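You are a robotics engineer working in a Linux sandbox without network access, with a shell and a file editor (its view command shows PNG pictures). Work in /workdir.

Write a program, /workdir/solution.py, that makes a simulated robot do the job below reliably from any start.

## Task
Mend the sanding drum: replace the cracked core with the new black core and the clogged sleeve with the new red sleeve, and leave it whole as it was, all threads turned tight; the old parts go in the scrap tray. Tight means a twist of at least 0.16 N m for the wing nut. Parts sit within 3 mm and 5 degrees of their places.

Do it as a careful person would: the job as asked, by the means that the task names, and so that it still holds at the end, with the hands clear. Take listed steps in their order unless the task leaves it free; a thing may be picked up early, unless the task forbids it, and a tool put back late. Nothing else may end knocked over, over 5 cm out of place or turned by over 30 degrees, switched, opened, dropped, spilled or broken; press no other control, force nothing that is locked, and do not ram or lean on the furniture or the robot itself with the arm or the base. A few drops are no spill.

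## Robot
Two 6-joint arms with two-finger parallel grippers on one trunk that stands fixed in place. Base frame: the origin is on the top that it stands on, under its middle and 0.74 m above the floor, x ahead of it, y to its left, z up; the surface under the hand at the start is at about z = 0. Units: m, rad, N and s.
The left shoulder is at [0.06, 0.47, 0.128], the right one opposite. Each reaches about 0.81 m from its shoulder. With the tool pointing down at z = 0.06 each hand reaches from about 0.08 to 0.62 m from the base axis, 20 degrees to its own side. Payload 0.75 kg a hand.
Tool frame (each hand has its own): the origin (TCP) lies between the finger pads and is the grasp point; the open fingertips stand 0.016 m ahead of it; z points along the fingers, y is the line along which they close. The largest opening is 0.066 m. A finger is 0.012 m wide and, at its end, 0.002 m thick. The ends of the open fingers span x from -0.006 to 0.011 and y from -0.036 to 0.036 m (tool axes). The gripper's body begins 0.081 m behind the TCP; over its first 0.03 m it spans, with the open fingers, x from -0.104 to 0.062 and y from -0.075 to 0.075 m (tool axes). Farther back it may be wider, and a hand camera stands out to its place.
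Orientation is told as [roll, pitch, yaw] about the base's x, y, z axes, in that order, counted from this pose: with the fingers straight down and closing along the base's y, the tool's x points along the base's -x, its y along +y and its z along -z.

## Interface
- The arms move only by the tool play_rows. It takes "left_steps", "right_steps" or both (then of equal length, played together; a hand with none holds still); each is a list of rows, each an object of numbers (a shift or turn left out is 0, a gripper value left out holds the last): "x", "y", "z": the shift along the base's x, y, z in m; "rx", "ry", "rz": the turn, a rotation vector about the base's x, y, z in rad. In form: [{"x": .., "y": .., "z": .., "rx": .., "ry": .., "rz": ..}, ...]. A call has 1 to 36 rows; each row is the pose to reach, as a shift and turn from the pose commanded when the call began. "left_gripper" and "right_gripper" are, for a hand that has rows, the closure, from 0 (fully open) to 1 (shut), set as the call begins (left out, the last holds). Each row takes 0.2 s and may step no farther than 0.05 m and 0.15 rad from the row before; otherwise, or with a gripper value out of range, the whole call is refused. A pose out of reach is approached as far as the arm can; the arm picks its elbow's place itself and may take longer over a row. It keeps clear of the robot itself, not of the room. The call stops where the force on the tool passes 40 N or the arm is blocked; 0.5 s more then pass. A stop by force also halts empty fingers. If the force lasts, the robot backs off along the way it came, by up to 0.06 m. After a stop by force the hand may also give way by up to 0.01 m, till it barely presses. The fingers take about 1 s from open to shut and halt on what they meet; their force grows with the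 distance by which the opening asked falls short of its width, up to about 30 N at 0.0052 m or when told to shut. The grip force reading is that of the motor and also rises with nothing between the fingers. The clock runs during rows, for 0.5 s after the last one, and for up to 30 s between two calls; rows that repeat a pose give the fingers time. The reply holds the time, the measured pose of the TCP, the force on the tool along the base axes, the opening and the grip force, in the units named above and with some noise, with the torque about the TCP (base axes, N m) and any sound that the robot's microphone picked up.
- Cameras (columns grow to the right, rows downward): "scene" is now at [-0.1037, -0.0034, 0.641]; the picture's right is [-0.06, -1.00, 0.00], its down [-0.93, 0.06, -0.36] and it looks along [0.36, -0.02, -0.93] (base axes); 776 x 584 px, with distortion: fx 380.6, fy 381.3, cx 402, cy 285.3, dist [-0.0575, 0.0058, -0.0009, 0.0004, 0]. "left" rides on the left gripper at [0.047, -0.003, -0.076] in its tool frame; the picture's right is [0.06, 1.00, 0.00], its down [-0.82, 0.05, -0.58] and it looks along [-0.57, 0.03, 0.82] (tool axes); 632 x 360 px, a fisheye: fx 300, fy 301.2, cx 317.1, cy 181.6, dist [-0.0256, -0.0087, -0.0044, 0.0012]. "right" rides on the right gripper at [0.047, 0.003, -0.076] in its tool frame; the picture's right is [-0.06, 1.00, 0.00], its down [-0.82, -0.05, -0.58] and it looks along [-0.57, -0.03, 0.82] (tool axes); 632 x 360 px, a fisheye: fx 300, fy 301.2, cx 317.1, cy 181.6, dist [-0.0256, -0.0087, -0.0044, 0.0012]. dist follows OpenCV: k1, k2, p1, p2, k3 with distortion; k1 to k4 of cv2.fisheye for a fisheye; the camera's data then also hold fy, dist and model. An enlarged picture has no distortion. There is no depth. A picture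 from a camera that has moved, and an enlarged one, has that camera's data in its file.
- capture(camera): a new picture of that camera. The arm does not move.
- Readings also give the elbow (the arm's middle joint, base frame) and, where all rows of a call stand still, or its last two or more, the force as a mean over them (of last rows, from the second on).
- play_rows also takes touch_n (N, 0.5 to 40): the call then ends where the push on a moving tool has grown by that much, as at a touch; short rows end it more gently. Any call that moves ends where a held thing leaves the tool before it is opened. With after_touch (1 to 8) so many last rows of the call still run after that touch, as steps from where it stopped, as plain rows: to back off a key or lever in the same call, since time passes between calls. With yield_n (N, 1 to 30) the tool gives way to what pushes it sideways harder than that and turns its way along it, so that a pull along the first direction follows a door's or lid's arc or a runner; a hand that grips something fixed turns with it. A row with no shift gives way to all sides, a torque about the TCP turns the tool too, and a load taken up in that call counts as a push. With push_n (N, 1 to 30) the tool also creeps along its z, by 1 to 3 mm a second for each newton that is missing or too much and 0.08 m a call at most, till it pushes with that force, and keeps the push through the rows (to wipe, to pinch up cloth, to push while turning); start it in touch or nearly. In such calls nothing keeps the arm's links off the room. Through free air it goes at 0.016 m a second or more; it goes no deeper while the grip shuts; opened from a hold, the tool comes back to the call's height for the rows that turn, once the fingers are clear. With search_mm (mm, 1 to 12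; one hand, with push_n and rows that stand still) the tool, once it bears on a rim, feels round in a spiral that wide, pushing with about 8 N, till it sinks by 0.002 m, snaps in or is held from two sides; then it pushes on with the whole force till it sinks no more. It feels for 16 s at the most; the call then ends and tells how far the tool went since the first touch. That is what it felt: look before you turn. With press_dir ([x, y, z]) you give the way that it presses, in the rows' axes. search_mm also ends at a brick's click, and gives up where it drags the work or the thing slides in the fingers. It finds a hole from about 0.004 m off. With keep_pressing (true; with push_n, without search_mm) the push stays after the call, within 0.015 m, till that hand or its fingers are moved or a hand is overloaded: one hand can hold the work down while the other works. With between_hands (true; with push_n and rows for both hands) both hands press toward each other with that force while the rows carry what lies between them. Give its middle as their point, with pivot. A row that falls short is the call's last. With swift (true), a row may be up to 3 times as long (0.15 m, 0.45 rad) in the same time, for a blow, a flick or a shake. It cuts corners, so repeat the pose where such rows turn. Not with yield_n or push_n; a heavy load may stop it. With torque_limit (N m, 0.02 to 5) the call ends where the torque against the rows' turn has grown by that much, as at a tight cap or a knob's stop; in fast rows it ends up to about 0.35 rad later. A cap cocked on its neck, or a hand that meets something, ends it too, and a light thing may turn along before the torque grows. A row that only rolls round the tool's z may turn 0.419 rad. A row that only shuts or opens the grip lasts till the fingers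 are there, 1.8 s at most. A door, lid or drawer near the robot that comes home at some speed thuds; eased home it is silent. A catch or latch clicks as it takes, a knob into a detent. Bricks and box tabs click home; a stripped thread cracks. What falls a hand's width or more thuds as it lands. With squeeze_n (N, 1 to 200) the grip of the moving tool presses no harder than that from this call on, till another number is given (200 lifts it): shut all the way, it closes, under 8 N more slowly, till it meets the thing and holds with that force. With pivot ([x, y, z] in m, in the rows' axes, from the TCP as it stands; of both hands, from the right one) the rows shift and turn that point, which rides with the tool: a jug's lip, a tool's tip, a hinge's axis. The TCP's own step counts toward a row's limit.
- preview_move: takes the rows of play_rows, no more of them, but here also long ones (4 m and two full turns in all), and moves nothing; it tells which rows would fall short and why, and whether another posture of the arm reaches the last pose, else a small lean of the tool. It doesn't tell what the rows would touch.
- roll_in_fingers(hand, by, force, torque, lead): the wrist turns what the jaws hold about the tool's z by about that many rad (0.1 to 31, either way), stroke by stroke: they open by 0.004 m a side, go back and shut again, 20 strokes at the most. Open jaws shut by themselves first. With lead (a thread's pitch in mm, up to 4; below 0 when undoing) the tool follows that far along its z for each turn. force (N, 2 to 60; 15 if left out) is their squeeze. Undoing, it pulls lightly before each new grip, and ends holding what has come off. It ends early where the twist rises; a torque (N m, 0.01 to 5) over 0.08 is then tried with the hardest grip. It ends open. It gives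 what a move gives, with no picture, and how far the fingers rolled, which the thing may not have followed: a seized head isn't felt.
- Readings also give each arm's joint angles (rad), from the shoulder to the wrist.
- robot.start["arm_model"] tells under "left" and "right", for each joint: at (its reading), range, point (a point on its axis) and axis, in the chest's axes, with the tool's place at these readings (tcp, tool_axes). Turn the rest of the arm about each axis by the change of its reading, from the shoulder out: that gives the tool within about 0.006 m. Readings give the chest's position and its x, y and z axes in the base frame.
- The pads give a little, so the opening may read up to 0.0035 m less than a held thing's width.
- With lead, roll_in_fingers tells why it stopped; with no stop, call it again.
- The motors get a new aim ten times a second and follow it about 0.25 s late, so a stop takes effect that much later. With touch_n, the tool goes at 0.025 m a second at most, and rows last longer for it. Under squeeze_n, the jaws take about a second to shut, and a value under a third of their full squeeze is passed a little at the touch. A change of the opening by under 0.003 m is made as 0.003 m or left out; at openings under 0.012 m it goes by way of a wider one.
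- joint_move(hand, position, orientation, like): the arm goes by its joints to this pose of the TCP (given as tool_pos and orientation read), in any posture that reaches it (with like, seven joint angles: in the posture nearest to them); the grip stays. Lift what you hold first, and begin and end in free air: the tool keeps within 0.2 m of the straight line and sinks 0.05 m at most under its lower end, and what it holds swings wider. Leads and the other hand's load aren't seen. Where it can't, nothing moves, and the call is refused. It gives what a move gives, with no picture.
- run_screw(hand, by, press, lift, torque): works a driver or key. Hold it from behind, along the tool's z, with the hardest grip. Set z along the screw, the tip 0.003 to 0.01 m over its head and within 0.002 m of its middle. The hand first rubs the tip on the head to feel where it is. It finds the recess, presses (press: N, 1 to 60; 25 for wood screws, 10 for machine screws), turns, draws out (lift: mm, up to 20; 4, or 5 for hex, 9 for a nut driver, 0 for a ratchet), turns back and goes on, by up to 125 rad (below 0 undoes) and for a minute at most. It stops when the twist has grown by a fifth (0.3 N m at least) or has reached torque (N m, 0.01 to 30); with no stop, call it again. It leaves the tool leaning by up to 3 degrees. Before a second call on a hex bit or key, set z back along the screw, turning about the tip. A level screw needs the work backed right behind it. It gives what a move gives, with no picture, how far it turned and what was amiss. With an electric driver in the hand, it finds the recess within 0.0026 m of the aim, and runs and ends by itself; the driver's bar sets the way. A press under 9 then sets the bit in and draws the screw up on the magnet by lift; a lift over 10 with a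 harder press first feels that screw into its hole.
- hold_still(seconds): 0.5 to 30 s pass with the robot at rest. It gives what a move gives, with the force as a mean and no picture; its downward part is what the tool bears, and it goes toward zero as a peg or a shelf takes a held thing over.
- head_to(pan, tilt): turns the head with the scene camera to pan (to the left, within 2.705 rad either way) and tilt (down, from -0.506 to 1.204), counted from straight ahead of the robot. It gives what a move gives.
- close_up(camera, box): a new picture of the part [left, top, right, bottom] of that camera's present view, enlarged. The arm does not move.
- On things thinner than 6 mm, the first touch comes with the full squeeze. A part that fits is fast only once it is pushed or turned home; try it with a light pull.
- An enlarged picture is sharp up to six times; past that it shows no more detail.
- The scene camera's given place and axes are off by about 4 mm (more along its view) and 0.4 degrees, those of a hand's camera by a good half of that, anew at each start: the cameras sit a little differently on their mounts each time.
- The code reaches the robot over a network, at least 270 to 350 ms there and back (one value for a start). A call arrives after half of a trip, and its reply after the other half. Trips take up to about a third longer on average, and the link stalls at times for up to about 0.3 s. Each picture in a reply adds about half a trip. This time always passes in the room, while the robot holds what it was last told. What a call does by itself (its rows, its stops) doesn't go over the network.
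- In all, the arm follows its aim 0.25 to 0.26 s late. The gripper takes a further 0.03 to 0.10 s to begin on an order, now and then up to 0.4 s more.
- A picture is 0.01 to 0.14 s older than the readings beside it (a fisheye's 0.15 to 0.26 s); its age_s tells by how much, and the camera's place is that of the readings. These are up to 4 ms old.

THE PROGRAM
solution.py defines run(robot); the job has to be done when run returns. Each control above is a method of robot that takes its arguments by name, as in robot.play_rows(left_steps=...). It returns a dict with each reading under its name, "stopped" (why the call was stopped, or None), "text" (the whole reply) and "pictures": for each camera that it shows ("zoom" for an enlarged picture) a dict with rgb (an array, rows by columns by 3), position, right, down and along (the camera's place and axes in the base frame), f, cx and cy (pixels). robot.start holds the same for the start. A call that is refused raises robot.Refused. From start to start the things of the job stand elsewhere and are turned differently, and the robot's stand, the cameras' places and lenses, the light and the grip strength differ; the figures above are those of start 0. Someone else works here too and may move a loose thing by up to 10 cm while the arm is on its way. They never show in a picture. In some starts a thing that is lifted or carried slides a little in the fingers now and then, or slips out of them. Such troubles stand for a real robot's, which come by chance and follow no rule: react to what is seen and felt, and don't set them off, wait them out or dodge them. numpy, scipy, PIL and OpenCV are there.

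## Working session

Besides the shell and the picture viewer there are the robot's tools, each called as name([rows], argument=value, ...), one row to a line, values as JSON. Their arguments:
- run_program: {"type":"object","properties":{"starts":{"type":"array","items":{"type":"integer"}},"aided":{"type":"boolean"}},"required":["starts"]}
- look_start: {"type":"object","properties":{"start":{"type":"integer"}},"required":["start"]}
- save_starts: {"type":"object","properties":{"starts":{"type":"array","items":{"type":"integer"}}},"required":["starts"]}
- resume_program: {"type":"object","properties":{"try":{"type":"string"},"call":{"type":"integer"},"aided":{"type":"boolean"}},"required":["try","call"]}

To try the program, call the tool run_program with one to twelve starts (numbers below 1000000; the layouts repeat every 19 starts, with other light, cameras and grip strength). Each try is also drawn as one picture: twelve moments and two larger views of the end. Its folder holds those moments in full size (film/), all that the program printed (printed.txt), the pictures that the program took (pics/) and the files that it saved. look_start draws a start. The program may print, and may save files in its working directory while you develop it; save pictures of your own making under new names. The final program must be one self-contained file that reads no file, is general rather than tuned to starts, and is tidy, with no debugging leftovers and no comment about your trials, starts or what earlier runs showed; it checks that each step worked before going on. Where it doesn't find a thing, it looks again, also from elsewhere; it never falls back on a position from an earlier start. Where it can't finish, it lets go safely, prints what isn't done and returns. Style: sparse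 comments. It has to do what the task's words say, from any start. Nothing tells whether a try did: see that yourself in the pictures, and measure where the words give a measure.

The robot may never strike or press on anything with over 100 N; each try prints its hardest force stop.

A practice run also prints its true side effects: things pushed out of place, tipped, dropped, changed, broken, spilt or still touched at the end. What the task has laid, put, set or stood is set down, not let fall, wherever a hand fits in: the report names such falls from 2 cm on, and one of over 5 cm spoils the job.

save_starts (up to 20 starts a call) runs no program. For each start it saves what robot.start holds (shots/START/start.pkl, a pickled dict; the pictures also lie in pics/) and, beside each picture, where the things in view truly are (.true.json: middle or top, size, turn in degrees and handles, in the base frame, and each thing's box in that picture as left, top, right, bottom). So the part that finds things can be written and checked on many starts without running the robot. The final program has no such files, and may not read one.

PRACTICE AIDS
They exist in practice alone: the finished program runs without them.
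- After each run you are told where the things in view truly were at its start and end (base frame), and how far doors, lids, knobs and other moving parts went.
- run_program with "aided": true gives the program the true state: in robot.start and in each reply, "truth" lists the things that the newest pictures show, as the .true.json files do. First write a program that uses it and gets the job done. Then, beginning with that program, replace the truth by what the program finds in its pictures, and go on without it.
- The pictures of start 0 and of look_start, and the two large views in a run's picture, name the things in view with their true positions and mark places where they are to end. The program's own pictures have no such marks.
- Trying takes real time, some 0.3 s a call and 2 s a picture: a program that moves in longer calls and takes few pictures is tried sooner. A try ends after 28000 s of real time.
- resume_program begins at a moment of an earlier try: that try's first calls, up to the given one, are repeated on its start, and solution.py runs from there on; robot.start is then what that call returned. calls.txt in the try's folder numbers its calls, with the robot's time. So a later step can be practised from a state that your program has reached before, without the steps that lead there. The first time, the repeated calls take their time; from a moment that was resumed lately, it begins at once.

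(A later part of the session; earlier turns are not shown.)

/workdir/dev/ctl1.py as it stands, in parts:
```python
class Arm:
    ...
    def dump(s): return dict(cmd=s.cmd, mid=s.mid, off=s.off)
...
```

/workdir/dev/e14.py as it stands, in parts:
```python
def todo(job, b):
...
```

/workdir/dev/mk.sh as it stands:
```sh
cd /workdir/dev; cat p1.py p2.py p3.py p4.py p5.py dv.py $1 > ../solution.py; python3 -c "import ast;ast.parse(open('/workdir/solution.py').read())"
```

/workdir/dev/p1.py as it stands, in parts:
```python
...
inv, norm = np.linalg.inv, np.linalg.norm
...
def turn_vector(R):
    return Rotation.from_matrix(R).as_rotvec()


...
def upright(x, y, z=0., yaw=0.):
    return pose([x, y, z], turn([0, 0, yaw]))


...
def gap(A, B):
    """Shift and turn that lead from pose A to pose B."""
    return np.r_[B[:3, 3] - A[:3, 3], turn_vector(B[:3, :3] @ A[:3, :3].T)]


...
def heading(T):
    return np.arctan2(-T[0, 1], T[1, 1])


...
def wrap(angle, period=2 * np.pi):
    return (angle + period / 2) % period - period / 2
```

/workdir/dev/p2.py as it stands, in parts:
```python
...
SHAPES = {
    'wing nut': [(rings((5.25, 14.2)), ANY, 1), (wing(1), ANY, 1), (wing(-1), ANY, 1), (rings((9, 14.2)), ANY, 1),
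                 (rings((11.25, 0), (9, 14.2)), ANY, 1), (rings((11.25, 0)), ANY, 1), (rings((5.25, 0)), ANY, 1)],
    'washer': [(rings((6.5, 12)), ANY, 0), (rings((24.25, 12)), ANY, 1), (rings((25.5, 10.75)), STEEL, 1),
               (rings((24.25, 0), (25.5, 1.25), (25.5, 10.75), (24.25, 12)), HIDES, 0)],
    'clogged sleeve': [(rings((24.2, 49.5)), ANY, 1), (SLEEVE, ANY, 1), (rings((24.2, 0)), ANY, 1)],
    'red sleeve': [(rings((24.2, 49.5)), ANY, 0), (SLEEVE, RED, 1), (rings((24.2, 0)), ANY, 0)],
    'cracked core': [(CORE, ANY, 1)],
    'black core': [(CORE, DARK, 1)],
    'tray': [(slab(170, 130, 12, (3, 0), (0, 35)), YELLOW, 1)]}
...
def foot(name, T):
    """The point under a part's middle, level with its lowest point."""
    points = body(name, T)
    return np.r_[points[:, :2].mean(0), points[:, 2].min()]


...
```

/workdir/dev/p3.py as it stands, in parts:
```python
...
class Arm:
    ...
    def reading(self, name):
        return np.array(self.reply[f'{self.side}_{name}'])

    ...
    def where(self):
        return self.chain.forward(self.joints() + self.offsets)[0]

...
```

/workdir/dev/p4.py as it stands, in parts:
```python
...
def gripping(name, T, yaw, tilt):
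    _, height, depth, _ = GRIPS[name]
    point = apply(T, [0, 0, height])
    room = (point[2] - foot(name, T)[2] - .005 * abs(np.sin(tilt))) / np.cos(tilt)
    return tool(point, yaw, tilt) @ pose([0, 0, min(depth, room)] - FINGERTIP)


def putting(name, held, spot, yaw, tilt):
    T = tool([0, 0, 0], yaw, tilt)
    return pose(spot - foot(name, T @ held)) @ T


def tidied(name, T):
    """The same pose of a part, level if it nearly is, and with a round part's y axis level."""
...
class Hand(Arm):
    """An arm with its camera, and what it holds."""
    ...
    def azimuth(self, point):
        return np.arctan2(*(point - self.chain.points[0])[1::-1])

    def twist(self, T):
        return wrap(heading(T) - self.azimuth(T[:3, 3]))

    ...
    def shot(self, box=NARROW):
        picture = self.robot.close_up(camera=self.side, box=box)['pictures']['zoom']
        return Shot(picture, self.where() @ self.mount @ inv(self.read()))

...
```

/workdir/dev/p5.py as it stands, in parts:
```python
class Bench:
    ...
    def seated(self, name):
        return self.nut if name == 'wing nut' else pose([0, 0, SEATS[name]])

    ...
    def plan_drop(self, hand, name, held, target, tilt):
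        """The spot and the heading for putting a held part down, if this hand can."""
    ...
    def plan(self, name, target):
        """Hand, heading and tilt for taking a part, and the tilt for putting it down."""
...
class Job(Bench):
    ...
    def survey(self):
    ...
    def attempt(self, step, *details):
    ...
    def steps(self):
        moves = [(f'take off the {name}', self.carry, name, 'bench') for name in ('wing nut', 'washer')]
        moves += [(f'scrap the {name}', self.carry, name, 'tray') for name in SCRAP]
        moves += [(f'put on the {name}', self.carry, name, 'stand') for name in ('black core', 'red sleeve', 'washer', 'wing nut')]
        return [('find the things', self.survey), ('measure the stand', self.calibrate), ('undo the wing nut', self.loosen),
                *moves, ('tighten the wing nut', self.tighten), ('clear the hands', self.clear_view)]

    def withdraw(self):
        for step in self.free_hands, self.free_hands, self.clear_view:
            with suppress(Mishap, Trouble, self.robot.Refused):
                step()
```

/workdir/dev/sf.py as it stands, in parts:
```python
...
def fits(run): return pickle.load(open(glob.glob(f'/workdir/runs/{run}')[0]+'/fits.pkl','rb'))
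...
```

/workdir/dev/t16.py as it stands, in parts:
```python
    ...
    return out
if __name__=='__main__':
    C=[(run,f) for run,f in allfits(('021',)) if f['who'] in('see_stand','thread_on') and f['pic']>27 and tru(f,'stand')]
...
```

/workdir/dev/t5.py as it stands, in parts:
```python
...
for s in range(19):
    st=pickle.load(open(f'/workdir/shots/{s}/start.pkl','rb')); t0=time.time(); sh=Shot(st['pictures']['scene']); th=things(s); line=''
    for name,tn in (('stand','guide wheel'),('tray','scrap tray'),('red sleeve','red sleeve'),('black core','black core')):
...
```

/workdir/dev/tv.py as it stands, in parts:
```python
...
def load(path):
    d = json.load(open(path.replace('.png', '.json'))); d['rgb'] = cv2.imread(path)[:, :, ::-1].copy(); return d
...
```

```bash
cd /workdir/dev; cat > dv.py <<'EOF'
import pickle, time, os, traceback, sys
np.set_printoptions(precision=4, suppress=True, linewidth=220)
ALIAS = {'washer': 'clamp washer', 'stand': 'guide wheel', 'tray': 'scrap tray'}
class Spy:
    def __init__(s, robot, n=0): s.r = robot; s.start = robot.start; s.Refused = robot.Refused; s.n = n; s.log = []; s.truth = robot.start.get('truth'); s.fits = []; s.out = open('trace.txt', 'w'); s.t = 0; s.pic = None; s.hook = None
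    def say(s, *a): print(s.n, '%.0fs' % s.t, *a, file=s.out, flush=True)
    def __getattr__(s, name):
        def f(**kw):
            try: r = getattr(s.r, name)(**kw)
            except s.Refused as e: s.say('   REFUSED', name, str(e)[:200]); raise
            s.n += 1; s.t = r.get('time', s.t)
            if 'truth' in r: s.truth = r['truth']
            if r.get('pictures'): s.pic = s.n
            if r.get('stopped'): s.say('   STOP', r['stopped'][:130])
            if r.get('sound'): s.say('   SOUND', r['sound'])
            s.log.append((s.n, name, kw, {k: v for k, v in r.items() if k not in ('pictures', 'text')})); return r
        return f
    def thing(s, name):
        for o in s.truth or []:
            if o['name'] == ALIAS.get(name, name) and 'centre' in o: return o
    def tr(s, *names): return ' | '.join('%s %s y%s t%s' % (n, (np.array(o['centre']) * 1000).round().astype(int), o['yaw'], o['tilt']) for n in names for o in [s.thing(n)] if o)
def fmt(T): return '%s r%s' % ((T[:3, 3] * 1000).round(1), np.degrees(turn_vector(T[:3, :3])).round(1))
def mm(p): return (np.array(p) * 1000).round().astype(int)
def instrument(b, job):
    depth = [0]
    def spy(name):
        f = getattr(Shot, name)
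        def g(shot, shape, guess, *a, **k):
            depth[0] += 1
            try: T, q = f(shot, shape, guess, *a, **k)
            finally: depth[0] -= 1
            if not depth[0]:
                who = sys._getframe(1).f_code.co_name
                b.fits.append(dict(pic=b.pic, who=who + ':' + name, cam=shot.T, covers=list(shot.covers), shape=SHAPES[shape] if name == 'recognise' else shape, guess=guess, args=a, T=T, q=q, truth=b.truth))
                if who != 'find': b.say('   ', name, who, 'q%.2f' % q, fmt(T), *(['d', (gap(guess, T)[:3] * 1000).round(1)] if name in ('fit', 'match') else ['at', mm(guess)] if name == 'recognise' else []))
            return T, q
        setattr(Shot, name, g)
    for n in 'fit', 'match', 'likeliest', 'recognise': spy(n)
    def wrap_method(cls, name, after=None):
        f = getattr(cls, name)
        def g(self, *a, **k):
            if name in ('carry', 'loosen', 'tighten', 'search', 'survey', 'calibrate'):
                pickle.dump((b.n, [{k: v for k, v in o.__dict__.items() if k not in ('robot', 'reply', 'hands', 'chain')} for o in [self] + self.hands]), open('cp%d.pkl' % b.n, 'wb'))
                b.say('STEP', name, *a)
            try: r = f(self, *a, **k)
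            except (Mishap, Trouble) as e:
                if not hasattr(e, 'told'): b.say('MISHAP', name, repr(e), [f.name + ':%d' % f.lineno for f in traceback.extract_tb(e.__traceback__) if f.name != 'g']); e.told = 1
                raise
            if after: b.say(' ', name, after(self, a, r))
            return r
        setattr(cls, name, g)
    state = lambda h: '%s %s F%s w%.4f %s' % (h.side[0], fmt(h.where() @ h.held) if h.load else (h.where()[:3, 3] * 1000).round(1), h.reading('force'), h.reading('grip_width'), b.tr(h.load) if h.load else '')
    for n in ('carry', 'loosen', 'tighten'): wrap_method(Job, n, lambda j, a, r: b.tr(a[0] if a and isinstance(a[0], str) else 'wing nut'))
    for n in ('survey', 'calibrate', 'free_hands', 'thread_on', 'set_down'): wrap_method(Job, n)
    wrap_method(Job, 'search', lambda j, a, r: ('%s foot %s ' % (fmt(j.places[a[0]]), mm(foot(a[0], j.places[a[0]]))) if a[0] in j.places else 'on stack ') + b.tr(a[0]))
    wrap_method(Job, 'plan', lambda j, a, r: '%s -> ' % (a,) + ('%s yaw %.2f tilt %.2f end %.2f' % (r[0].side, *r[1:]) if r else 'NONE'))
    wrap_method(Job, 'pick', lambda j, a, r: state(a[0]))
    wrap_method(Job, 'see_stand', lambda j, a, r: '%s %s off %s nut z%.1f yaw %.0f n%d %s' % (a[0].side[0], fmt(a[0].stand), (a[0].offsets * 1000).round(), j.nut[2, 3] * 1000, np.degrees(wrap(heading(a[0].stand @ j.nut) - np.pi / 2, np.pi)), len(j.stack), b.tr('wing nut') if 'wing nut' in j.stack else ''))
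    wrap_method(Job, 'see_part', lambda j, a, r: b.tr(a[1]))
    held = Job.see_held
    def see_held(hand, shot):
        r = held(hand, shot); b.say('  see_held', state(hand)); return r
    Job.see_held = staticmethod(see_held)
    wrap_method(Hand, 'sight_fingers', lambda h, a, r: fmt(h.mount))
    wrap_method(Arm, 'settle', lambda h, a, r: 'miss %s ' % (gap(a[0], h.where())[:3] * 1000).round(1) + state(h))
    rel = Hand.release
    def release(h):
        if h.load: b.say('  release', state(h))
        rel(h)
    Hand.release = release
def mend(job, b, first=0):
    for title, *step in job.steps()[first:]:
        try: job.attempt(*step)
        except Trouble as e:
            b.say('TROUBLE', title, e); print('TROUBLE', b.n, title, e); job.withdraw(); return
    print('mended', b.n, '%.0fs' % b.t)
def dev(robot, todo=mend, resume=None):
    n = 0
    if resume: n, states = pickle.load(open('/workdir/runs/' + resume + '.pkl', 'rb'))
    b = Spy(robot, n); job = Job(b); instrument(b, job)
    if resume:
        for o, d in zip([job] + job.hands, states): o.__dict__.update(d)
    try: todo(job, b)
    except Exception as e: b.say('FAIL', repr(e), [f.name + ':%d' % f.lineno for f in traceback.extract_tb(e.__traceback__)][2:]); print('FAIL', b.n, repr(e))
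    pickle.dump(b.log, open('log.pkl', 'wb')); pickle.dump(b.fits, open('fits.pkl', 'wb'))
EOF
cat > e13.py <<'EOF'
def run(robot):
    dev(robot)
EOF
cat > t7.py <<'EOF'
from tv import *
class Fake:
    Refused = KeyError
    def __init__(s,st): s.start=st
    def capture(s,camera): return s.start
    def head_to(s,**k): pass
def job(s):
    st=pickle.load(open(f'/workdir/shots/{s}/start.pkl','rb')); j=Job(Fake(st))
    for h in j.hands: h.resting=True
    j.survey(); j.nut=upright(0,0,.136,0.3); return j
if __name__=='__main__':
  for s in map(int,sys.argv[1:]):
    t0=time.time(); j=job(s); line=''
    for name,target in (('wing nut', 'bench'), ('washer', 'bench'), ('clogged sleeve', 'tray'), ('cracked core', 'tray'),('black core', 'stand'), ('red sleeve', 'stand'), ('washer', 'stand'), ('wing nut', 'stand')):
        p=j.plan(name,target)
        if not p: line+=' | NO '+name; break
        h,yaw,tilt,end=p
        T=j.places['stand']@j.seated(name) if name in j.stack else j.places[name]
        if name in j.stack: j.stack.remove(name)
        else: del j.places[name]
        held=inv(gripping(name,T,yaw,tilt))@T
        spot,y2=j.plan_drop(h,name,held,target,end); P=putting(name,held,spot,y2,end)
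        line+=' | %s t%.2f %.1f %.1f'%(h.side[0],tilt,wrap(yaw-h.azimuth(T[:3,3])),h.twist(P))+(' %s'%(P[:2,3]*100).round().astype(int) if target=='bench' else '')
        if target=='stand': j.stack.append(name)
        else: j.places[name]=tidied(name,P@held)
    print(s,(j.places['stand'][:2,3]*100).round().astype(int),line,'%.0fs'%(time.time()-t0),flush=True)
EOF
export OMP_NUM_THREADS=1 OPENBLAS_NUM_THREADS=1; (python3 t7.py 0 1 2 3 4 5 6 7 8 9 > /tmp/o1 2>&1 & python3 t7.py 10 11 12 13 14 15 16 17 18 > /tmp/o2 2>&1; wait); cat /tmp/o1 /tmp/o2
```

```text
0 [20 -1]  | r t0.00 2.2 -2.3 [ 9 -9] | r t0.00 -0.0 -2.3 [ 25 -13] | r t0.00 0.2 -0.0 | r t0.00 0.2 -0.0 | l t0.00 0.0 -0.5 | l t0.00 0.0 -0.5 | r t0.00 -2.3 0.0 | r t0.00 -2.3 0.0 10s
1 [30  9]  | l t0.00 1.3 0.0 [17  9] | l t0.00 0.0 0.0 [33 25] | r t0.50 0.0 0.2 | r t0.50 0.0 0.2 | l t0.50 2.3 -0.0 | l t0.00 0.0 0.0 | l t0.00 0.0 0.0 | l t0.00 0.0 0.0 17s
2 [30  9]  | l t0.00 1.3 0.0 [17  9] | l t0.00 -0.0 0.0 [19 21] | r t0.50 -0.0 0.5 | r t0.50 -0.0 1.2 | l t0.00 0.5 -0.0 | l t0.00 0.0 -0.0 | l t0.00 0.0 0.0 | l t0.00 0.0 0.0 18s
3 [16 10]  | l t0.00 1.6 0.0 [ 9 25] | l t0.00 0.0 -0.5 [27 11] | r t0.35 0.2 0.2 | r t0.35 0.2 1.0 | l t0.00 0.0 -0.0 | l t0.20 1.3 -0.0 | l t0.00 -0.5 0.0 | l t0.00 0.0 0.0 16s
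4 [20  9]  | l t0.00 1.5 -0.2 [19 25] | l t0.00 -0.0 -0.2 [21 35] | r t0.35 0.0 -0.0 | r t0.35 0.0 0.7 | l t0.00 0.0 -0.0 | l t0.00 -2.2 -0.0 | l t0.00 -0.2 0.0 | l t0.00 -0.2 0.0 16s
5 [25  4]  | l t0.00 -1.7 0.8 [11  9] | l t0.00 -0.0 -1.0 [31 19] | r t0.20 -0.0 0.2 | r t0.20 -0.0 -0.0 | l t0.00 -1.0 -0.2 | l t0.00 0.0 -0.2 | l t0.00 -1.0 0.0 | l t0.00 0.8 0.0 14s
6 [25 -6]  | r t0.00 -0.8 -2.3 [11 -9] | r t0.00 -0.0 -0.3 [ 17 -19] | r t0.00 -0.0 0.7 | r t0.00 -0.0 1.0 | r t0.00 -0.8 0.0 | l t0.35 1.0 0.0 | r t0.00 -0.3 0.0 | r t0.00 -2.3 0.0 10s
7 [26  9]  | l t0.00 1.4 0.3 [13  9] | l t0.00 0.0 -0.2 [37 21] | r t0.35 -0.0 -0.3 | r t0.35 -0.0 -0.3 | l t0.00 0.0 0.0 | l t0.00 -0.2 -0.0 | l t0.00 -0.2 0.0 | l t0.00 0.3 0.0 17s
8 [31 -6]  | r t0.00 -0.7 -0.0 [17 -5] | r t0.00 -0.0 -0.3 [ 19 -17] | r t0.00 -0.0 0.5 | r t0.00 -0.0 0.5 | r t0.20 0.5 0.0 | l t0.35 0.0 -0.0 | r t0.00 -0.3 0.0 | r t0.00 -0.0 0.0 13s
9 [26  4]  | l t0.00 1.4 2.0 [13 11] | l t0.00 0.0 0.0 [19 19] | r t0.20 -0.0 -0.0 | r t0.20 -0.0 0.7 | r t0.35 1.7 -0.0 | l t0.00 0.0 0.0 | l t0.00 0.0 0.0 | l t0.00 2.0 0.0 15s
10 [30  4]  | l t0.35 1.4 -0.2 [17  5] | l t0.00 -0.8 0.3 [17 15] | l t0.35 0.2 -0.2 | r t0.35 0.0 0.5 | l t0.00 0.0 -0.7 | l t0.00 2.3 -0.7 | l t0.00 0.3 -0.7 | l t0.00 -0.2 -0.7 16s
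11 [25 -6]  | r t0.00 2.3 -0.3 [13 -5] | r t0.00 0.5 -0.7 [ 35 -31] | r t0.00 0.5 0.2 | r t0.00 0.5 0.2 | l t0.35 0.3 -0.0 | l t0.35 0.0 -0.0 | r t0.00 -0.8 0.5 | r t0.00 -0.3 0.5 13s
12 [30  4]  | l t0.00 1.4 0.0 [25 21] | l t0.00 0.0 -0.2 [15  1] | r t0.20 -0.0 -0.0 | r t0.20 -0.0 0.7 | l t0.00 -0.5 -0.5 | l t0.00 -0.2 -0.5 | l t0.00 -0.2 -0.5 | l t0.00 0.0 -0.5 15s
13 [30  0]  | r t0.20 -0.8 0.2 [17 -5] | r t0.20 -0.0 0.2 [ 29 -15] | r t0.20 -0.0 0.5 | r t0.20 -0.0 1.0 | l t0.20 0.0 -0.0 | l t0.20 0.0 -0.0 | r t0.20 0.2 0.0 | r t0.20 0.2 0.0 12s
14 [30  9]  | l t0.00 1.3 0.5 [27 23] | l t0.00 0.0 0.0 [17 21] | r t0.50 0.0 -0.3 | r t0.50 0.0 0.5 | l t0.00 0.0 -0.0 | l t0.00 0.0 0.0 | l t0.00 0.0 0.0 | l t0.00 0.5 0.0 19s
15 [20  9]  | l t0.00 1.5 0.3 [23 25] | l t0.00 -0.0 1.2 [31 11] | r t0.35 0.0 -0.0 | r t0.35 0.0 -0.0 | l t0.00 -1.7 0.0 | l t0.00 0.0 -0.0 | l t0.00 1.3 0.0 | l t0.00 0.3 0.0 16s
16 [30  9]  | l t0.00 1.3 0.0 [17  9] | l t0.00 0.0 -0.5 [19 19] | r t0.50 -0.0 0.2 | r t0.50 -0.0 1.2 | l t0.00 0.0 -0.0 | l t0.00 0.0 -0.0 | l t0.00 -0.5 0.0 | l t0.00 0.0 0.0 17s
17 [30  8]  | l t0.00 1.3 0.0 [17  9] | l t0.00 0.0 0.0 [21 27] | r t0.50 -0.0 -0.0 | r t0.50 -0.0 0.7 | l t0.00 0.3 -0.0 | l t0.00 0.0 -0.0 | l t0.00 0.0 0.0 | l t0.00 0.0 0.0 17s
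18 [30  9]  | l t0.00 1.3 -0.2 [17  9] | l t0.00 0.0 0.3 [11 17] | r t0.50 -0.0 -0.0 | r t0.50 -0.0 0.7 | l t0.00 0.0 -0.0 | l t0.00 0.0 0.0 | l t0.00 0.3 -0.0 | l t0.00 -0.2 0.0 18s
```

```bash
cd /workdir/dev; sh mk.sh e13.py
```

```text
(no output)
```

run_program(starts=[38,39,40,41,42,43,44,45,46,47,48,49], aided=true)

```text
start 38: the program ran to its end; ended at 780 s after 360 calls; force stops 0; side effects: none; picture: runs/023_start38/film.png
truly, at the start (base frame, m): guide wheel middle [0.2, -0.01, 0.068], turned -90.0 degrees; black core middle [0.18, 0.303, 0.025], turned 166.0 degrees; red sleeve middle [0.007, 0.253, 0.025], turned -158.0 degrees; clamp washer middle [0.2, -0.01, 0.13], turned -90.0 degrees; wing nut middle [0.2, -0.01, 0.149], turned -90.0 degrees; clogged sleeve middle [0.2, -0.01, 0.099], turned -90.0 degrees; scrap tray top [0.161, -0.278, 0.004], turned -99.0 degrees; scrap tray middle [0.161, -0.278, 0.018], turned -99.0 degrees; leaflet middle [0.416, -0.065, 0.133], turned -84.0 degrees
truly, at the end (base frame, m): guide wheel middle [0.2, -0.01, 0.068], turned -64.0 degrees; black core middle [0.2, -0.01, 0.099], turned 75.0 degrees; red sleeve middle [0.2, -0.011, 0.099], turned 158.0 degrees; clamp washer middle [0.2, -0.01, 0.13], turned -64.0 degrees; wing nut middle [0.2, -0.01, 0.149], turned 0.0 degrees; cracked core middle [0.159, -0.311, 0.029], turned -93.0 degrees; clogged sleeve middle [0.166, -0.242, 0.029], turned -88.0 degrees; scrap tray top [0.161, -0.278, 0.004], turned -99.0 degrees; oil can middle [0.53, 0.52, 0.093], turned -60.0 degrees; scrap tray middle [0.161, -0.278, 0.018], turned -99.0 degrees
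mended 360 780s

start 39: the program ran to its end; ended at 586 s after 277 calls; force stops 0; side effects: none; picture: runs/023_start39/film.png
truly, at the start (base frame, m): guide wheel middle [0.3, 0.09, 0.068], turned -90.0 degrees; black core middle [0.197, 0.394, 0.025], turned 142.0 degrees; red sleeve middle [0.212, 0.269, 0.025], turned 114.0 degrees; clamp washer middle [0.3, 0.09, 0.13], turned -90.0 degrees; wing nut middle [0.3, 0.09, 0.149], turned -90.0 degrees; clogged sleeve middle [0.3, 0.09, 0.099], turned -90.0 degrees; scrap tray top [0.167, -0.215, 0.004], turned -93.0 degrees; scrap tray middle [0.167, -0.215, 0.018], turned -93.0 degrees
truly, at the end (base frame, m): guide wheel middle [0.3, 0.09, 0.068], turned -91.0 degrees; black core middle [0.197, 0.394, 0.025], turned 142.0 degrees; red sleeve middle [0.212, 0.269, 0.025], turned 114.0 degrees; clamp washer middle [0.33, 0.251, 0.006], turned -57.0 degrees; wing nut middle [0.171, 0.091, 0.012], turned 16.0 degrees; cracked core middle [0.167, -0.252, 0.029], turned -86.0 degrees; clogged sleeve middle [0.172, -0.178, 0.029], turned -19.0 degrees; scrap tray top [0.167, -0.214, 0.004], turned -93.0 degrees; scrap tray middle [0.167, -0.214, 0.018], turned -93.0 degrees; oil can middle [0.63, 0.62, 0.093], turned -60.0 degrees
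Trying again: the clogged sleeve is not where it was.
Trying again: the fingers came down on something.
Trying again: the fingers came down on something.
Trying again: the fingers came down on something.
Trying again: the fingers came down on something.
Trying again: the fingers came down on something.
Trying again: the fingers came down on something.
Trying again: the fingers came down on something.
Trying again: the fingers came down on something.
TROUBLE 275 put on the black core it failed again and again

start 40: the program ran to its end; ended at 777 s after 355 calls; force stops 0; side effects: none; picture: runs/023_start40/film.png
truly, at the start (base frame, m): guide wheel middle [0.3, 0.09, 0.068], turned -90.0 degrees; black core middle [0.406, 0.124, 0.025], turned -120.0 degrees; red sleeve middle [0.32, 0.251, 0.025], turned -37.0 degrees; clamp washer middle [0.3, 0.09, 0.13], turned -90.0 degrees; wing nut middle [0.3, 0.09, 0.149], turned -90.0 degrees; clogged sleeve middle [0.3, 0.09, 0.099], turned -90.0 degrees; scrap tray top [0.368, -0.098, 0.004], turned -62.0 degrees; leaflet middle [0.622, 0.151, 0.133], turned -89.0 degrees; scrap tray middle [0.368, -0.098, 0.018], turned -62.0 degrees
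truly, at the end (base frame, m): guide wheel middle [0.3, 0.09, 0.068], turned -91.0 degrees; black core middle [0.3, 0.09, 0.099], turned -134.0 degrees; red sleeve middle [0.3, 0.09, 0.099], turned -56.0 degrees; clamp washer middle [0.3, 0.09, 0.13], turned -90.0 degrees; wing nut middle [0.3, 0.09, 0.149], turned 36.0 degrees; cracked core middle [0.387, -0.13, 0.029], turned -41.0 degrees; clogged sleeve middle [0.349, -0.065, 0.029], turned -66.0 degrees; scrap tray top [0.369, -0.097, 0.004], turned -62.0 degrees
Trying again: the black core is not where it was.
mended 355 776s

start 41: the program ran to its end; ended at 757 s after 337 calls; force stops 0; side effects: none; picture: runs/023_start41/film.png
truly, at the start (base frame, m): guide wheel middle [0.15, 0.09, 0.068], turned -90.0 degrees; black core middle [0.201, 0.234, 0.025], turned -144.0 degrees; red sleeve middle [0.046, 0.127, 0.025], turned 147.0 degrees; clamp washer middle [0.15, 0.09, 0.13], turned -90.0 degrees; wing nut middle [0.15, 0.09, 0.149], turned -90.0 degrees; clogged sleeve middle [0.15, 0.09, 0.099], turned -90.0 degrees; scrap tray top [0.186, -0.256, 0.004], turned -60.0 degrees; leaflet middle [0.434, 0.216, 0.133], turned -84.0 degrees; scrap tray middle [0.186, -0.256, 0.018], turned -60.0 degrees
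truly, at the end (base frame, m): guide wheel middle [0.15, 0.089, 0.068], turned -91.0 degrees; black core middle [0.15, 0.09, 0.099], turned -162.0 degrees; red sleeve middle [0.15, 0.09, 0.099], turned -97.0 degrees; clamp washer middle [0.15, 0.09, 0.13], turned -91.0 degrees; wing nut middle [0.15, 0.09, 0.149], turned 18.0 degrees; cracked core middle [0.204, -0.289, 0.029], turned -65.0 degrees; clogged sleeve middle [0.17, -0.227, 0.029], turned -91.0 degrees; scrap tray top [0.186, -0.256, 0.004], turned -60.0 degrees; oil can middle [0.48, 0.62, 0.093], turned -60.0 degrees; leaflet middle [0.434, 0.216, 0.133], turned -84.0 degrees; scrap tray middle [0.186, -0.256, 0.018], turned -60.0 degrees
mended 337 756s

start 42: the program ran to its end; ended at 791 s after 334 calls; force stops 0; side effects: none; picture: runs/023_start42/film.png
truly, at the start (base frame, m): guide wheel middle [0.2, 0.09, 0.068], turned -90.0 degrees; black core middle [0.005, 0.248, 0.025], turned 39.0 degrees; red sleeve middle [0.092, 0.104, 0.025], turned 59.0 degrees; clamp washer middle [0.2, 0.09, 0.13], turned -90.0 degrees; wing nut middle [0.2, 0.09, 0.149], turned -90.0 degrees; clogged sleeve middle [0.2, 0.09, 0.099], turned -90.0 degrees; scrap tray top [0.259, -0.258, 0.004], turned -93.0 degrees; leaflet middle [0.411, 0.222, 0.133], turned -82.0 degrees; scrap tray middle [0.259, -0.258, 0.018], turned -93.0 degrees
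truly, at the end (base frame, m): guide wheel middle [0.2, 0.089, 0.068], turned -86.0 degrees; black core middle [0.2, 0.09, 0.099], turned 73.0 degrees; red sleeve middle [0.2, 0.09, 0.099], turned -154.0 degrees; clamp washer middle [0.2, 0.09, 0.13], turned -85.0 degrees; wing nut middle [0.2, 0.09, 0.149], turned 26.0 degrees; cracked core middle [0.257, -0.296, 0.029], turned -111.0 degrees; clogged sleeve middle [0.261, -0.221, 0.029], turned -102.0 degrees; scrap tray top [0.26, -0.257, 0.004], turned -93.0 degrees; leaflet middle [0.411, 0.222, 0.133], turned -82.0 degrees; scrap tray middle [0.26, -0.257, 0.018], turned -93.0 degrees; oil can middle [0.53, 0.62, 0.093], turned -60.0 degrees
mended 334 791s

start 43: the program ran to its end; ended at 792 s after 351 calls; force stops 0; side effects: none; picture: runs/023_start43/film.png
truly, at the start (base frame, m): guide wheel middle [0.25, 0.04, 0.068], turned -90.0 degrees; black core middle [0.203, 0.162, 0.025], turned -24.0 degrees; red sleeve middle [0.352, 0.354, 0.025], turned 63.0 degrees; clamp washer middle [0.25, 0.04, 0.13], turned -90.0 degrees; wing nut middle [0.25, 0.04, 0.149], turned -90.0 degrees; clogged sleeve middle [0.25, 0.04, 0.099], turned -90.0 degrees; scrap tray top [0.178, -0.221, 0.004], turned -114.0 degrees; scrap tray middle [0.178, -0.221, 0.018], turned -114.0 degrees
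truly, at the end (base frame, m): guide wheel middle [0.25, 0.039, 0.068], turned -90.0 degrees; black core middle [0.25, 0.04, 0.099], turned 20.0 degrees; red sleeve middle [0.251, 0.039, 0.099], turned 4.0 degrees; clamp washer middle [0.25, 0.04, 0.13], turned -95.0 degrees; wing nut middle [0.25, 0.04, 0.149], turned 22.0 degrees; cracked core middle [0.163, -0.254, 0.029], turned -96.0 degrees; clogged sleeve middle [0.19, -0.192, 0.029], turned -97.0 degrees; scrap tray top [0.179, -0.219, 0.004], turned -115.0 degrees; oil can middle [0.58, 0.57, 0.093], turned -60.0 degrees; scrap tray middle [0.179, -0.219, 0.018], turned -115.0 degrees
mended 351 792s

start 44: the program ran to its end; ended at 732 s after 339 calls; force stops 0; side effects: none; picture: runs/023_start44/film.png
truly, at the start (base frame, m): guide wheel middle [0.25, -0.06, 0.068], turned -90.0 degrees; black core middle [0.344, -0.062, 0.025], turned 26.0 degrees; red sleeve middle [0.16, 0.272, 0.025], turned -118.0 degrees; clamp washer middle [0.25, -0.06, 0.13], turned -90.0 degrees; wing nut middle [0.25, -0.06, 0.149], turned -90.0 degrees; clogged sleeve middle [0.25, -0.06, 0.099], turned -90.0 degrees; scrap tray top [0.326, -0.33, 0.004], turned -82.0 degrees; oil can middle [0.58, 0.47, 0.093], turned -60.0 degrees; scrap tray middle [0.326, -0.33, 0.018], turned -82.0 degrees; leaflet middle [0.561, 0.006, 0.133], turned -90.0 degrees
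truly, at the end (base frame, m): guide wheel middle [0.25, -0.06, 0.068], turned -91.0 degrees; black core middle [0.25, -0.06, 0.099], turned 79.0 degrees; red sleeve middle [0.251, -0.061, 0.099], turned -128.0 degrees; clamp washer middle [0.25, -0.06, 0.13], turned -92.0 degrees; wing nut middle [0.25, -0.06, 0.149], turned -24.0 degrees; cracked core middle [0.331, -0.365, 0.029], turned -62.0 degrees; clogged sleeve middle [0.32, -0.295, 0.029], turned -78.0 degrees; scrap tray top [0.326, -0.33, 0.004], turned -82.0 degrees; scrap tray middle [0.326, -0.33, 0.018], turned -82.0 degrees; oil can middle [0.58, 0.47, 0.093], turned -60.0 degrees
mended 339 732s

start 45: the program ran to its end; ended at 806 s after 355 calls; force stops 0; side effects: none; picture: runs/023_start45/film.png
truly, at the start (base frame, m): guide wheel middle [0.25, 0.09, 0.068], turned -90.0 degrees; black core middle [0.321, 0.333, 0.025], turned -32.0 degrees; red sleeve middle [0.227, 0.25, 0.025], turned -161.0 degrees; clamp washer middle [0.25, 0.09, 0.13], turned -90.0 degrees; wing nut middle [0.25, 0.09, 0.149], turned -90.0 degrees; cracked core middle [0.25, 0.09, 0.099], turned -90.0 degrees; clogged sleeve middle [0.25, 0.09, 0.099], turned -90.0 degrees; scrap tray top [0.114, -0.188, 0.004], turned -118.0 degrees; leaflet middle [0.533, 0.208, 0.133], turned -80.0 degrees; oil can middle [0.58, 0.62, 0.093], turned -60.0 degrees
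truly, at the end (base frame, m): guide wheel middle [0.249, 0.09, 0.068], turned -90.0 degrees; black core middle [0.25, 0.09, 0.099], turned -53.0 degrees; red sleeve middle [0.25, 0.089, 0.099], turned -158.0 degrees; clamp washer middle [0.25, 0.09, 0.13], turned -90.0 degrees; wing nut middle [0.25, 0.09, 0.149], turned 24.0 degrees; cracked core middle [0.096, -0.22, 0.029], turned -95.0 degrees; clogged sleeve middle [0.135, -0.152, 0.029], turned -84.0 degrees; scrap tray top [0.115, -0.185, 0.004], turned -118.0 degrees; oil can middle [0.58, 0.62, 0.093], turned -60.0 degrees; leaflet middle [0.533, 0.208, 0.133], turned -80.0 degrees
Trying again: the fingers came down on something.
mended 355 806s

start 46: the program ran to its end; ended at 772 s after 370 calls; force stops 0; side effects: none; picture: runs/023_start46/film.png
truly, at the start (base frame, m): guide wheel middle [0.3, -0.06, 0.068], turned -90.0 degrees; black core middle [0.135, 0.053, 0.025], turned -164.0 degrees; red sleeve middle [0.277, 0.085, 0.025], turned 94.0 degrees; clamp washer middle [0.3, -0.06, 0.13], turned -90.0 degrees; wing nut middle [0.3, -0.06, 0.149], turned -90.0 degrees; clogged sleeve middle [0.3, -0.06, 0.099], turned -90.0 degrees; scrap tray top [0.356, -0.344, 0.004], turned -118.0 degrees; leaflet middle [0.542, 0.044, 0.133], turned -89.0 degrees; scrap tray middle [0.356, -0.344, 0.018], turned -118.0 degrees
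truly, at the end (base frame, m): guide wheel middle [0.3, -0.06, 0.068], turned -90.0 degrees; black core middle [0.301, -0.06, 0.099], turned 146.0 degrees; red sleeve middle [0.301, -0.061, 0.099], turned 88.0 degrees; clamp washer middle [0.3, -0.06, 0.13], turned -90.0 degrees; wing nut middle [0.3, -0.06, 0.149], turned -27.0 degrees; cracked core middle [0.338, -0.373, 0.029], turned -103.0 degrees; clogged sleeve middle [0.375, -0.313, 0.029], turned -107.0 degrees; scrap tray top [0.356, -0.344, 0.004], turned -118.0 degrees; scrap tray middle [0.356, -0.344, 0.018], turned -118.0 degrees; oil can middle [0.63, 0.47, 0.093], turned -60.0 degrees
Trying again: the wing nut had come off.
mended 370 772s

start 47: the program ran to its end; ended at 621 s after 299 calls; force stops 0; side effects: none; picture: runs/023_start47/film.png
truly, at the start (base frame, m): guide wheel middle [0.25, 0.04, 0.068], turned -90.0 degrees; black core middle [0.131, -0.012, 0.025], turned 65.0 degrees; red sleeve middle [0.299, 0.209, 0.025], turned -87.0 degrees; clamp washer middle [0.25, 0.04, 0.13], turned -90.0 degrees; wing nut middle [0.25, 0.04, 0.149], turned -90.0 degrees; clogged sleeve middle [0.25, 0.04, 0.099], turned -90.0 degrees; scrap tray top [0.224, -0.226, 0.004], turned -85.0 degrees; leaflet middle [0.5, 0.057, 0.133], turned -84.0 degrees; scrap tray middle [0.224, -0.226, 0.018], turned -85.0 degrees
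truly, at the end (base frame, m): guide wheel middle [0.25, 0.039, 0.068], turned -89.0 degrees; black core middle [0.25, 0.04, 0.099], turned -18.0 degrees; red sleeve middle [0.25, 0.04, 0.099], turned -104.0 degrees; clamp washer middle [0.25, 0.04, 0.13], turned -90.0 degrees; wing nut middle [0.159, 0.191, 0.012], turned 114.0 degrees; cracked core middle [0.227, -0.263, 0.029], turned -65.0 degrees; clogged sleeve middle [0.221, -0.189, 0.029], turned -99.0 degrees; scrap tray top [0.225, -0.225, 0.004], turned -85.0 degrees; scrap tray middle [0.225, -0.225, 0.018], turned -85.0 degrees; oil can middle [0.58, 0.57, 0.093], turned -60.0 degrees
Trying again: the black core is not in its place.
Trying again: the wing nut is not where it was.
TROUBLE 299 put on the wing nut no hand can get at the wing nut

start 48: the program ran to its end; ended at 838 s after 361 calls; force stops 0; side effects: none; picture: runs/023_start48/film.png
truly, at the start (base frame, m): guide wheel middle [0.3, 0.04, 0.068], turned -90.0 degrees; black core middle [0.247, 0.283, 0.025], turned 170.0 degrees; red sleeve middle [0.294, 0.157, 0.025], turned -171.0 degrees; clamp washer middle [0.3, 0.04, 0.13], turned -90.0 degrees; wing nut middle [0.3, 0.04, 0.149], turned -90.0 degrees; clogged sleeve middle [0.3, 0.04, 0.099], turned -90.0 degrees; scrap tray top [0.174, -0.149, 0.004], turned -79.0 degrees; leaflet middle [0.482, -0.077, 0.133], turned -89.0 degrees
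truly, at the end (base frame, m): guide wheel middle [0.301, 0.04, 0.068], turned -90.0 degrees; black core middle [0.3, 0.04, 0.099], turned 111.0 degrees; red sleeve middle [0.3, 0.041, 0.099], turned 95.0 degrees; clamp washer middle [0.3, 0.04, 0.13], turned -89.0 degrees; wing nut middle [0.3, 0.04, 0.149], turned 163.0 degrees; cracked core middle [0.183, -0.186, 0.029], turned -60.0 degrees; clogged sleeve middle [0.169, -0.109, 0.029], turned -137.0 degrees; scrap tray top [0.175, -0.147, 0.004], turned -79.0 degrees; oil can middle [0.63, 0.57, 0.093], turned -60.0 degrees
mended 361 838s

start 49: the program ran to its end; ended at 803 s after 366 calls; force stops 0; side effects: none; picture: runs/023_start49/film.png
truly, at the start (base frame, m): guide wheel middle [0.25, -0.06, 0.068], turned -90.0 degrees; black core middle [0.252, 0.289, 0.025], turned -172.0 degrees; red sleeve middle [0.208, 0.192, 0.025], turned -150.0 degrees; clamp washer middle [0.25, -0.06, 0.13], turned -90.0 degrees; wing nut middle [0.25, -0.06, 0.149], turned -90.0 degrees; clogged sleeve middle [0.25, -0.06, 0.099], turned -90.0 degrees; scrap tray top [0.187, -0.239, 0.004], turned -79.0 degrees; leaflet middle [0.446, -0.009, 0.133], turned -100.0 degrees; scrap tray middle [0.187, -0.239, 0.018], turned -79.0 degrees
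truly, at the end (base frame, m): guide wheel middle [0.25, -0.06, 0.068], turned -91.0 degrees; black core middle [0.25, -0.06, 0.099], turned -76.0 degrees; red sleeve middle [0.251, -0.06, 0.099], turned -160.0 degrees; clamp washer middle [0.25, -0.06, 0.13], turned -90.0 degrees; wing nut middle [0.25, -0.06, 0.149], turned -178.0 degrees; cracked core middle [0.192, -0.273, 0.029], turned -87.0 degrees; clogged sleeve middle [0.18, -0.203, 0.029], turned -105.0 degrees; scrap tray top [0.187, -0.238, 0.004], turned -79.0 degrees; scrap tray middle [0.187, -0.238, 0.018], turned -79.0 degrees; oil can middle [0.58, 0.47, 0.093], turned -60.0 degrees
Trying again: the black core is not where it was.
mended 366 803s
```

```bash
cd /workdir/runs; for s in 38 39 40 43 45 46 47 48 49; do echo "== $s"; grep -n -E "MISHAP|STOP|SOUND|REFUSED|TROUBLE" 023_start$s/trace.txt | cut -c1-220 | head -14; done
```

```text
== 38
37:39 80s    STOP stopped in row 5 (right hand): the held thing left the tool; the commanded pose is now the measured one
177:339 748s    STOP stopped in row 22 (right hand): the torque grew by the amount asked; the commanded pose is now the measured one
== 39
79:151 350s MISHAP see_part Mishap('the clogged sleeve is not where it was') ['see_part:1029']
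120:218 481s MISHAP pick Mishap('the fingers came down on something') ['pick:1052', 'enclose:619']
127:227 496s MISHAP pick Mishap('the fingers came down on something') ['pick:1052', 'enclose:619']
134:235 509s MISHAP pick Mishap('the fingers came down on something') ['pick:1052', 'enclose:619']
141:243 522s MISHAP pick Mishap('the fingers came down on something') ['pick:1052', 'enclose:619']
148:251 534s MISHAP pick Mishap('the fingers came down on something') ['pick:1052', 'enclose:619']
155:259 552s MISHAP pick Mishap('the fingers came down on something') ['pick:1052', 'enclose:619']
162:267 565s MISHAP pick Mishap('the fingers came down on something') ['pick:1052', 'enclose:619']
169:275 579s MISHAP pick Mishap('the fingers came down on something') ['pick:1052', 'enclose:619']
170:275 579s TROUBLE put on the black core it failed again and again
== 40
100:177 390s MISHAP see_part Mishap('the black core is not where it was') ['see_part:1029']
179:335 747s    STOP stopped in row 29 (left hand): the torque grew by the amount asked; the commanded pose is now the measured one
== 43
175:326 756s    STOP stopped in row 29 (left hand): the torque grew by the amount asked; the commanded pose is now the measured one
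== 45
71:126 295s MISHAP pick Mishap('the fingers came down on something') ['pick:1052', 'enclose:619']
173:331 771s    STOP stopped in row 29 (left hand): the torque grew by the amount asked; the commanded pose is now the measured one
== 46
37:36 74s    STOP stopped in row 5 (right hand): the held thing left the tool; the commanded pose is now the measured one
191:310 589s MISHAP tighten Mishap('the wing nut had come off') ['tighten:1000']
198:348 740s    STOP stopped in row 28 (right hand): the torque grew by the amount asked; the commanded pose is now the measured one
== 47
109:201 442s MISHAP carry Mishap('the black core is not in its place') ['carry:1168']
170:292 603s MISHAP see_part Mishap('the wing nut is not where it was') ['see_part:1029']
179:299 614s MISHAP carry Trouble('no hand can get at the wing nut') ['carry:1165']
180:299 614s TROUBLE put on the wing nut no hand can get at the wing nut
== 48
178:340 807s    STOP stopped in row 16 (left hand): the torque grew by the amount asked; the commanded pose is now the measured one
== 49
100:169 365s MISHAP see_part Mishap('the black core is not where it was') ['see_part:1029']
183:343 769s    STOP stopped in row 24 (right hand): the torque grew by the amount asked; the commanded pose is now the measured one
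```

```bash
cd /workdir/runs; sed -n '/STEP carry clogged/,$p' 023_start39/trace.txt | cut -c1-230 | head -90
```

```text
122 288s STEP carry clogged sleeve tray
122 288s   plan ('clogged sleeve', 'tray') -> right yaw 1.16 tilt 0.50 end 0.50
125 302s     fit see_stand q0.69 [299.4  86.7  -2.2] r[ 0.3  0.3 -0.6] d [-1.6  0.9 -2. ]
125 302s   see_stand r [300.7  86.9  -1.6] r[0.  0.  0.1] off [  5.   9. -14. -42.  44. -69.] nut z145.1 yaw 3 n2 
136 320s   settle miss [0.4 0.7 0. ] r [300.5  86.2 105.6] F[ 1.4  1.5 -5.3] w0.0660 
138 326s   pick r [299.1  85.8 168.9] r[ 0.2  0.5 66.8] F[ -5.  -13.8  -4. ] w0.0510 clogged sleeve [299  89 196] y-90.0 t0
140 330s     match see_held q0.95 [ 170.  -175.8   71.1] r[ 0.6 -0.8 69. ] d [1.2 0.3 2.4]
140 330s   see_held r [ 170.  -175.8   71.1] r[ 0.6 -0.8 69. ] F[ 0.1 -0.6  3.1] w0.0510 clogged sleeve [ 171 -175   95] y-88.0 t0
140 330s     fit tray_in_place q0.93 [ 168.  -211.6   -0.6] r[ 0.   0.  86.9] d [ 2.3 -0.1 -0.6]
145 339s   release r [ 171.3 -172.1    4.2] r[ 1.  -0.8 68.9] F[-0.5 -0.5  7.4] w0.0510 clogged sleeve [ 173 -171   29] y-89.0 t0
151 350s     match see_part q0.23 [ 173.6 -209.3    0.2] r[-0.1  0.  69.3] d [  3.8 -33.7  -3.8]
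151 350s     recognise see_part q0.38 [ 195.8 -175.7   11.7] r[  94.9   35.8 -109.3] at [ 170 -176    4]
151 350s MISHAP see_part Mishap('the clogged sleeve is not where it was') ['see_part:1029']
152 354s STEP carry clogged sleeve tray
152 354s STEP search clogged sleeve
156 359s     recognise search q0.98 [ 146.2 -230.7   -5.4] r[ 0.2  0.  -0.1] at [ 158 -238    0]
156 359s   search [ 142.6 -227.4    4.1] r[ 0.   0.  -0.1] foot [ 143 -227    4] clogged sleeve [ 141 -229   29] y-89.0 t0
156 359s   plan ('clogged sleeve', 'tray') -> right yaw -0.02 tilt 0.00 end 0.00
158 366s     match see_part q0.97 [ 143.  -233.1    4.7] r[-0.3 -0.1  0.4] d [ 0.3 -5.7  0.6]
158 366s   see_part clogged sleeve [ 141 -229   29] y-89.0 t0
160 368s     match see_part q0.95 [ 142.3 -232.8    5. ] r[-0.3 -0.1  0.2] d [-0.7  0.4  0.3]
160 368s   see_part clogged sleeve [ 141 -229   29] y-89.0 t0
166 378s   settle miss [-0.5  0.6  1. ] r [ 144.8 -232.3   38.8] F[-1.  -0.7  2.8] w0.0660 
168 386s   pick r [ 141.6 -233.6  170.1] r[-0.7  0.  -0.6] F[ 1.2  1.2 -4.5] w0.0508 clogged sleeve [ 140 -229  194] y-88.0 t1
170 390s     match see_held q0.94 [ 170.6 -177.9   65.1] r[ 0.  -0.6 69.3] d [-0.7  0.   1.4]
170 390s   see_held r [ 170.6 -177.9   65.1] r[ 0.  -0.6 69.3] F[-0.1  2.1  4.1] w0.0508 clogged sleeve [ 170 -176   87] y-18.0 t1
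170 390s     fit tray_in_place q0.95 [ 168.3 -217.8   -1.2] r[-0.   0.1 87.2] d [ 0.3 -6.2 -1.2]
172 392s     match see_held q0.91 [ 170.4 -183.2   63.9] r[-0.4 -0.7 68.5] d [ 0.  -0.   0.1]
172 392s   see_held r [ 170.4 -183.2   63.9] r[-0.4 -0.7 68.5] F[ 3.2  7.6 -0.3] w0.0508 clogged sleeve [ 170 -181   86] y-19.0 t1
172 392s     fit tray_in_place q0.95 [ 168.2 -219.5   -1.3] r[-0.1  0.1 87.3] d [-0.1 -1.8 -1.3]
177 401s   release r [ 170.7 -181.3    4.6] r[ 0.2 -0.9 69. ] F[ 1.4 -0.7  8.7] w0.0508 clogged sleeve [ 171 -179   29] y-19.0 t0
182 408s     match see_part q0.94 [ 171.3 -182.6    4.8] r[-0.5  0.3 69.7] d [1.4 1.  0.8]
182 408s   see_part clogged sleeve [ 171 -179   29] y-19.0 t0
182 408s   carry clogged sleeve [ 171 -179   29] y-19.0 t0
183 411s STEP carry cracked core tray
183 411s   plan ('cracked core', 'tray') -> right yaw 1.16 tilt 0.50 end 0.50
185 418s     fit see_stand q0.82 [300.6  86.2  -0.4] r[0.1 0.2 0.2] d [-0.1 -0.7  1.2]
185 418s   see_stand r [301.1  86.4  -0.2] r[0.  0.  0.5] off [  4.  10. -16. -41.  45. -75.] nut z145.1 yaw 3 n1 
194 433s   settle miss [0.2 0.7 1.5] r [300.6  85.6 108.4] F[ 2.3  6.2 -3. ] w0.0655 
196 438s   pick r [300.8  86.1 164.3] r[-0.2  0.3 66.8] F[ -5.3 -14.1  -6.5] w0.0452 cracked core [299  90 190] y-91.0 t0
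198 443s     match see_held q0.97 [ 166.1 -256.8   66.1] r[ 0.3 -0.6 77.2] d [ 0.  -0.5  0.2]
198 443s   see_held r [ 166.1 -256.8   66.1] r[ 0.3 -0.6 77.2] F[-0.5 -0.1  3.6] w0.0442 cracked core [ 168 -255   90] y-86.0 t1
198 443s     fit tray_in_place q0.89 [ 164.8 -218.7   -3.7] r[-0.   0.  87.9] d [-3.4  0.9 -3.7]
203 452s   release r [ 164.  -252.2    4.7] r[ 0.6 -0.2 77. ] F[ 0.3 -1.2  8.3] w0.0442 cracked core [ 167 -252   29] y-86.0 t0
209 463s     match see_part q0.92 [ 163.9 -254.7    4.8] r[ 0.1  0.1 75.3] d [ 0.9 -0.   0.8]
209 463s   see_part cracked core [ 167 -252   29] y-86.0 t0
209 463s   carry cracked core [ 167 -252   29] y-86.0 t0
210 466s STEP carry black core stand
210 466s   plan ('black core', 'stand') -> left yaw -1.26 tilt 0.00 end 0.00
213 474s     match see_part q1.00 [197.3 392.5  -0.6] r[ 0.1 -0.   0.4] d [-3.1  2.9 -0.6]
213 474s   see_part black core [197 394  25] y142.0 t0
215 476s     match see_part q1.00 [197.5 392.6  -0.4] r[0.1 0.  0.1] d [0.2 0.1 0.2]
215 476s   see_part black core [197 394  25] y142.0 t0
218 481s MISHAP pick Mishap('the fingers came down on something') ['pick:1052', 'enclose:619']
219 484s STEP carry black core stand
219 484s   plan ('black core', 'stand') -> left yaw -1.25 tilt 0.00 end 0.00
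221 487s     match see_part q1.00 [197.3 392.6  -0.5] r[ 0.1 -0.  -0.5] d [-0.2  0.1 -0.1]
221 487s   see_part black core [197 394  25] y142.0 t0
223 490s     match see_part q1.00 [197.2 392.4  -0.2] r[0.1 0.  0.5] d [-0.  -0.2  0.2]
223 490s   see_part black core [197 394  25] y142.0 t0
227 496s MISHAP pick Mishap('the fingers came down on something') ['pick:1052', 'enclose:619']
228 499s STEP carry black core stand
228 499s   plan ('black core', 'stand') -> left yaw -1.26 tilt 0.00 end 0.00
230 502s     match see_part q1.00 [197.4 392.5  -0.6] r[ 0.1 -0.   0.7] d [ 0.2  0.  -0.3]
230 502s   see_part black core [197 394  25] y142.0 t0
232 504s     match see_part q1.00 [197.2 392.3  -0.4] r[ 0.1 -0.  -0.5] d [-0.2 -0.2  0.2]
232 504s   see_part black core [197 394  25] y142.0 t0
235 509s MISHAP pick Mishap('the fingers came down on something') ['pick:1052', 'enclose:619']
236 512s STEP carry black core stand
236 512s   plan ('black core', 'stand') -> left yaw -1.26 tilt 0.00 end 0.00
238 515s     match see_part q1.00 [197.1 392.5  -0.5] r[ 0.1 -0.  -1.2] d [-0.1  0.3 -0.1]
238 515s   see_part black core [197 394  25] y142.0 t0
240 517s     match see_part q1.00 [197.4 392.2  -0.3] r[ 0.1  0.  -1.3] d [ 0.3 -0.3  0.2]
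240 517s   see_part black core [197 394  25] y142.0 t0
243 522s MISHAP pick Mishap('the fingers came down on something') ['pick:1052', 'enclose:619']
244 525s STEP carry black core stand
244 525s   plan ('black core', 'stand') -> left yaw -1.26 tilt 0.00 end 0.00
246 528s     match see_part q1.00 [197.5 392.4  -0.6] r[ 0.1 -0.  -1.3] d [ 0.   0.2 -0.3]
246 528s   see_part black core [197 394  25] y142.0 t0
248 530s     match see_part q1.00 [197.3 392.6  -0.6] r[ 0.1  0.  -0.8] d [-0.1  0.1  0. ]
248 530s   see_part black core [197 394  25] y142.0 t0
251 534s MISHAP pick Mishap('the fingers came down on something') ['pick:1052', 'enclose:619']
252 538s STEP carry black core stand
252 538s   plan ('black core', 'stand') -> left yaw 1.50 tilt 0.35 end 0.35
254 545s     match see_part q0.99 [197.5 392.9  -0.4] r[-0.  -0.1 -1.6] d [0.1 0.4 0.2]
254 545s   see_part black core [197 394  25] y142.0 t0
256 548s     match see_part q0.99 [197.3 393.1  -0.4] r[-0.1 -0.  -1.6] d [-0.1  0.2 -0. ]
256 548s   see_part black core [197 394  25] y142.0 t0
259 552s MISHAP pick Mishap('the fingers came down on something') ['pick:1052', 'enclose:619']
260 555s STEP carry black core stand
```

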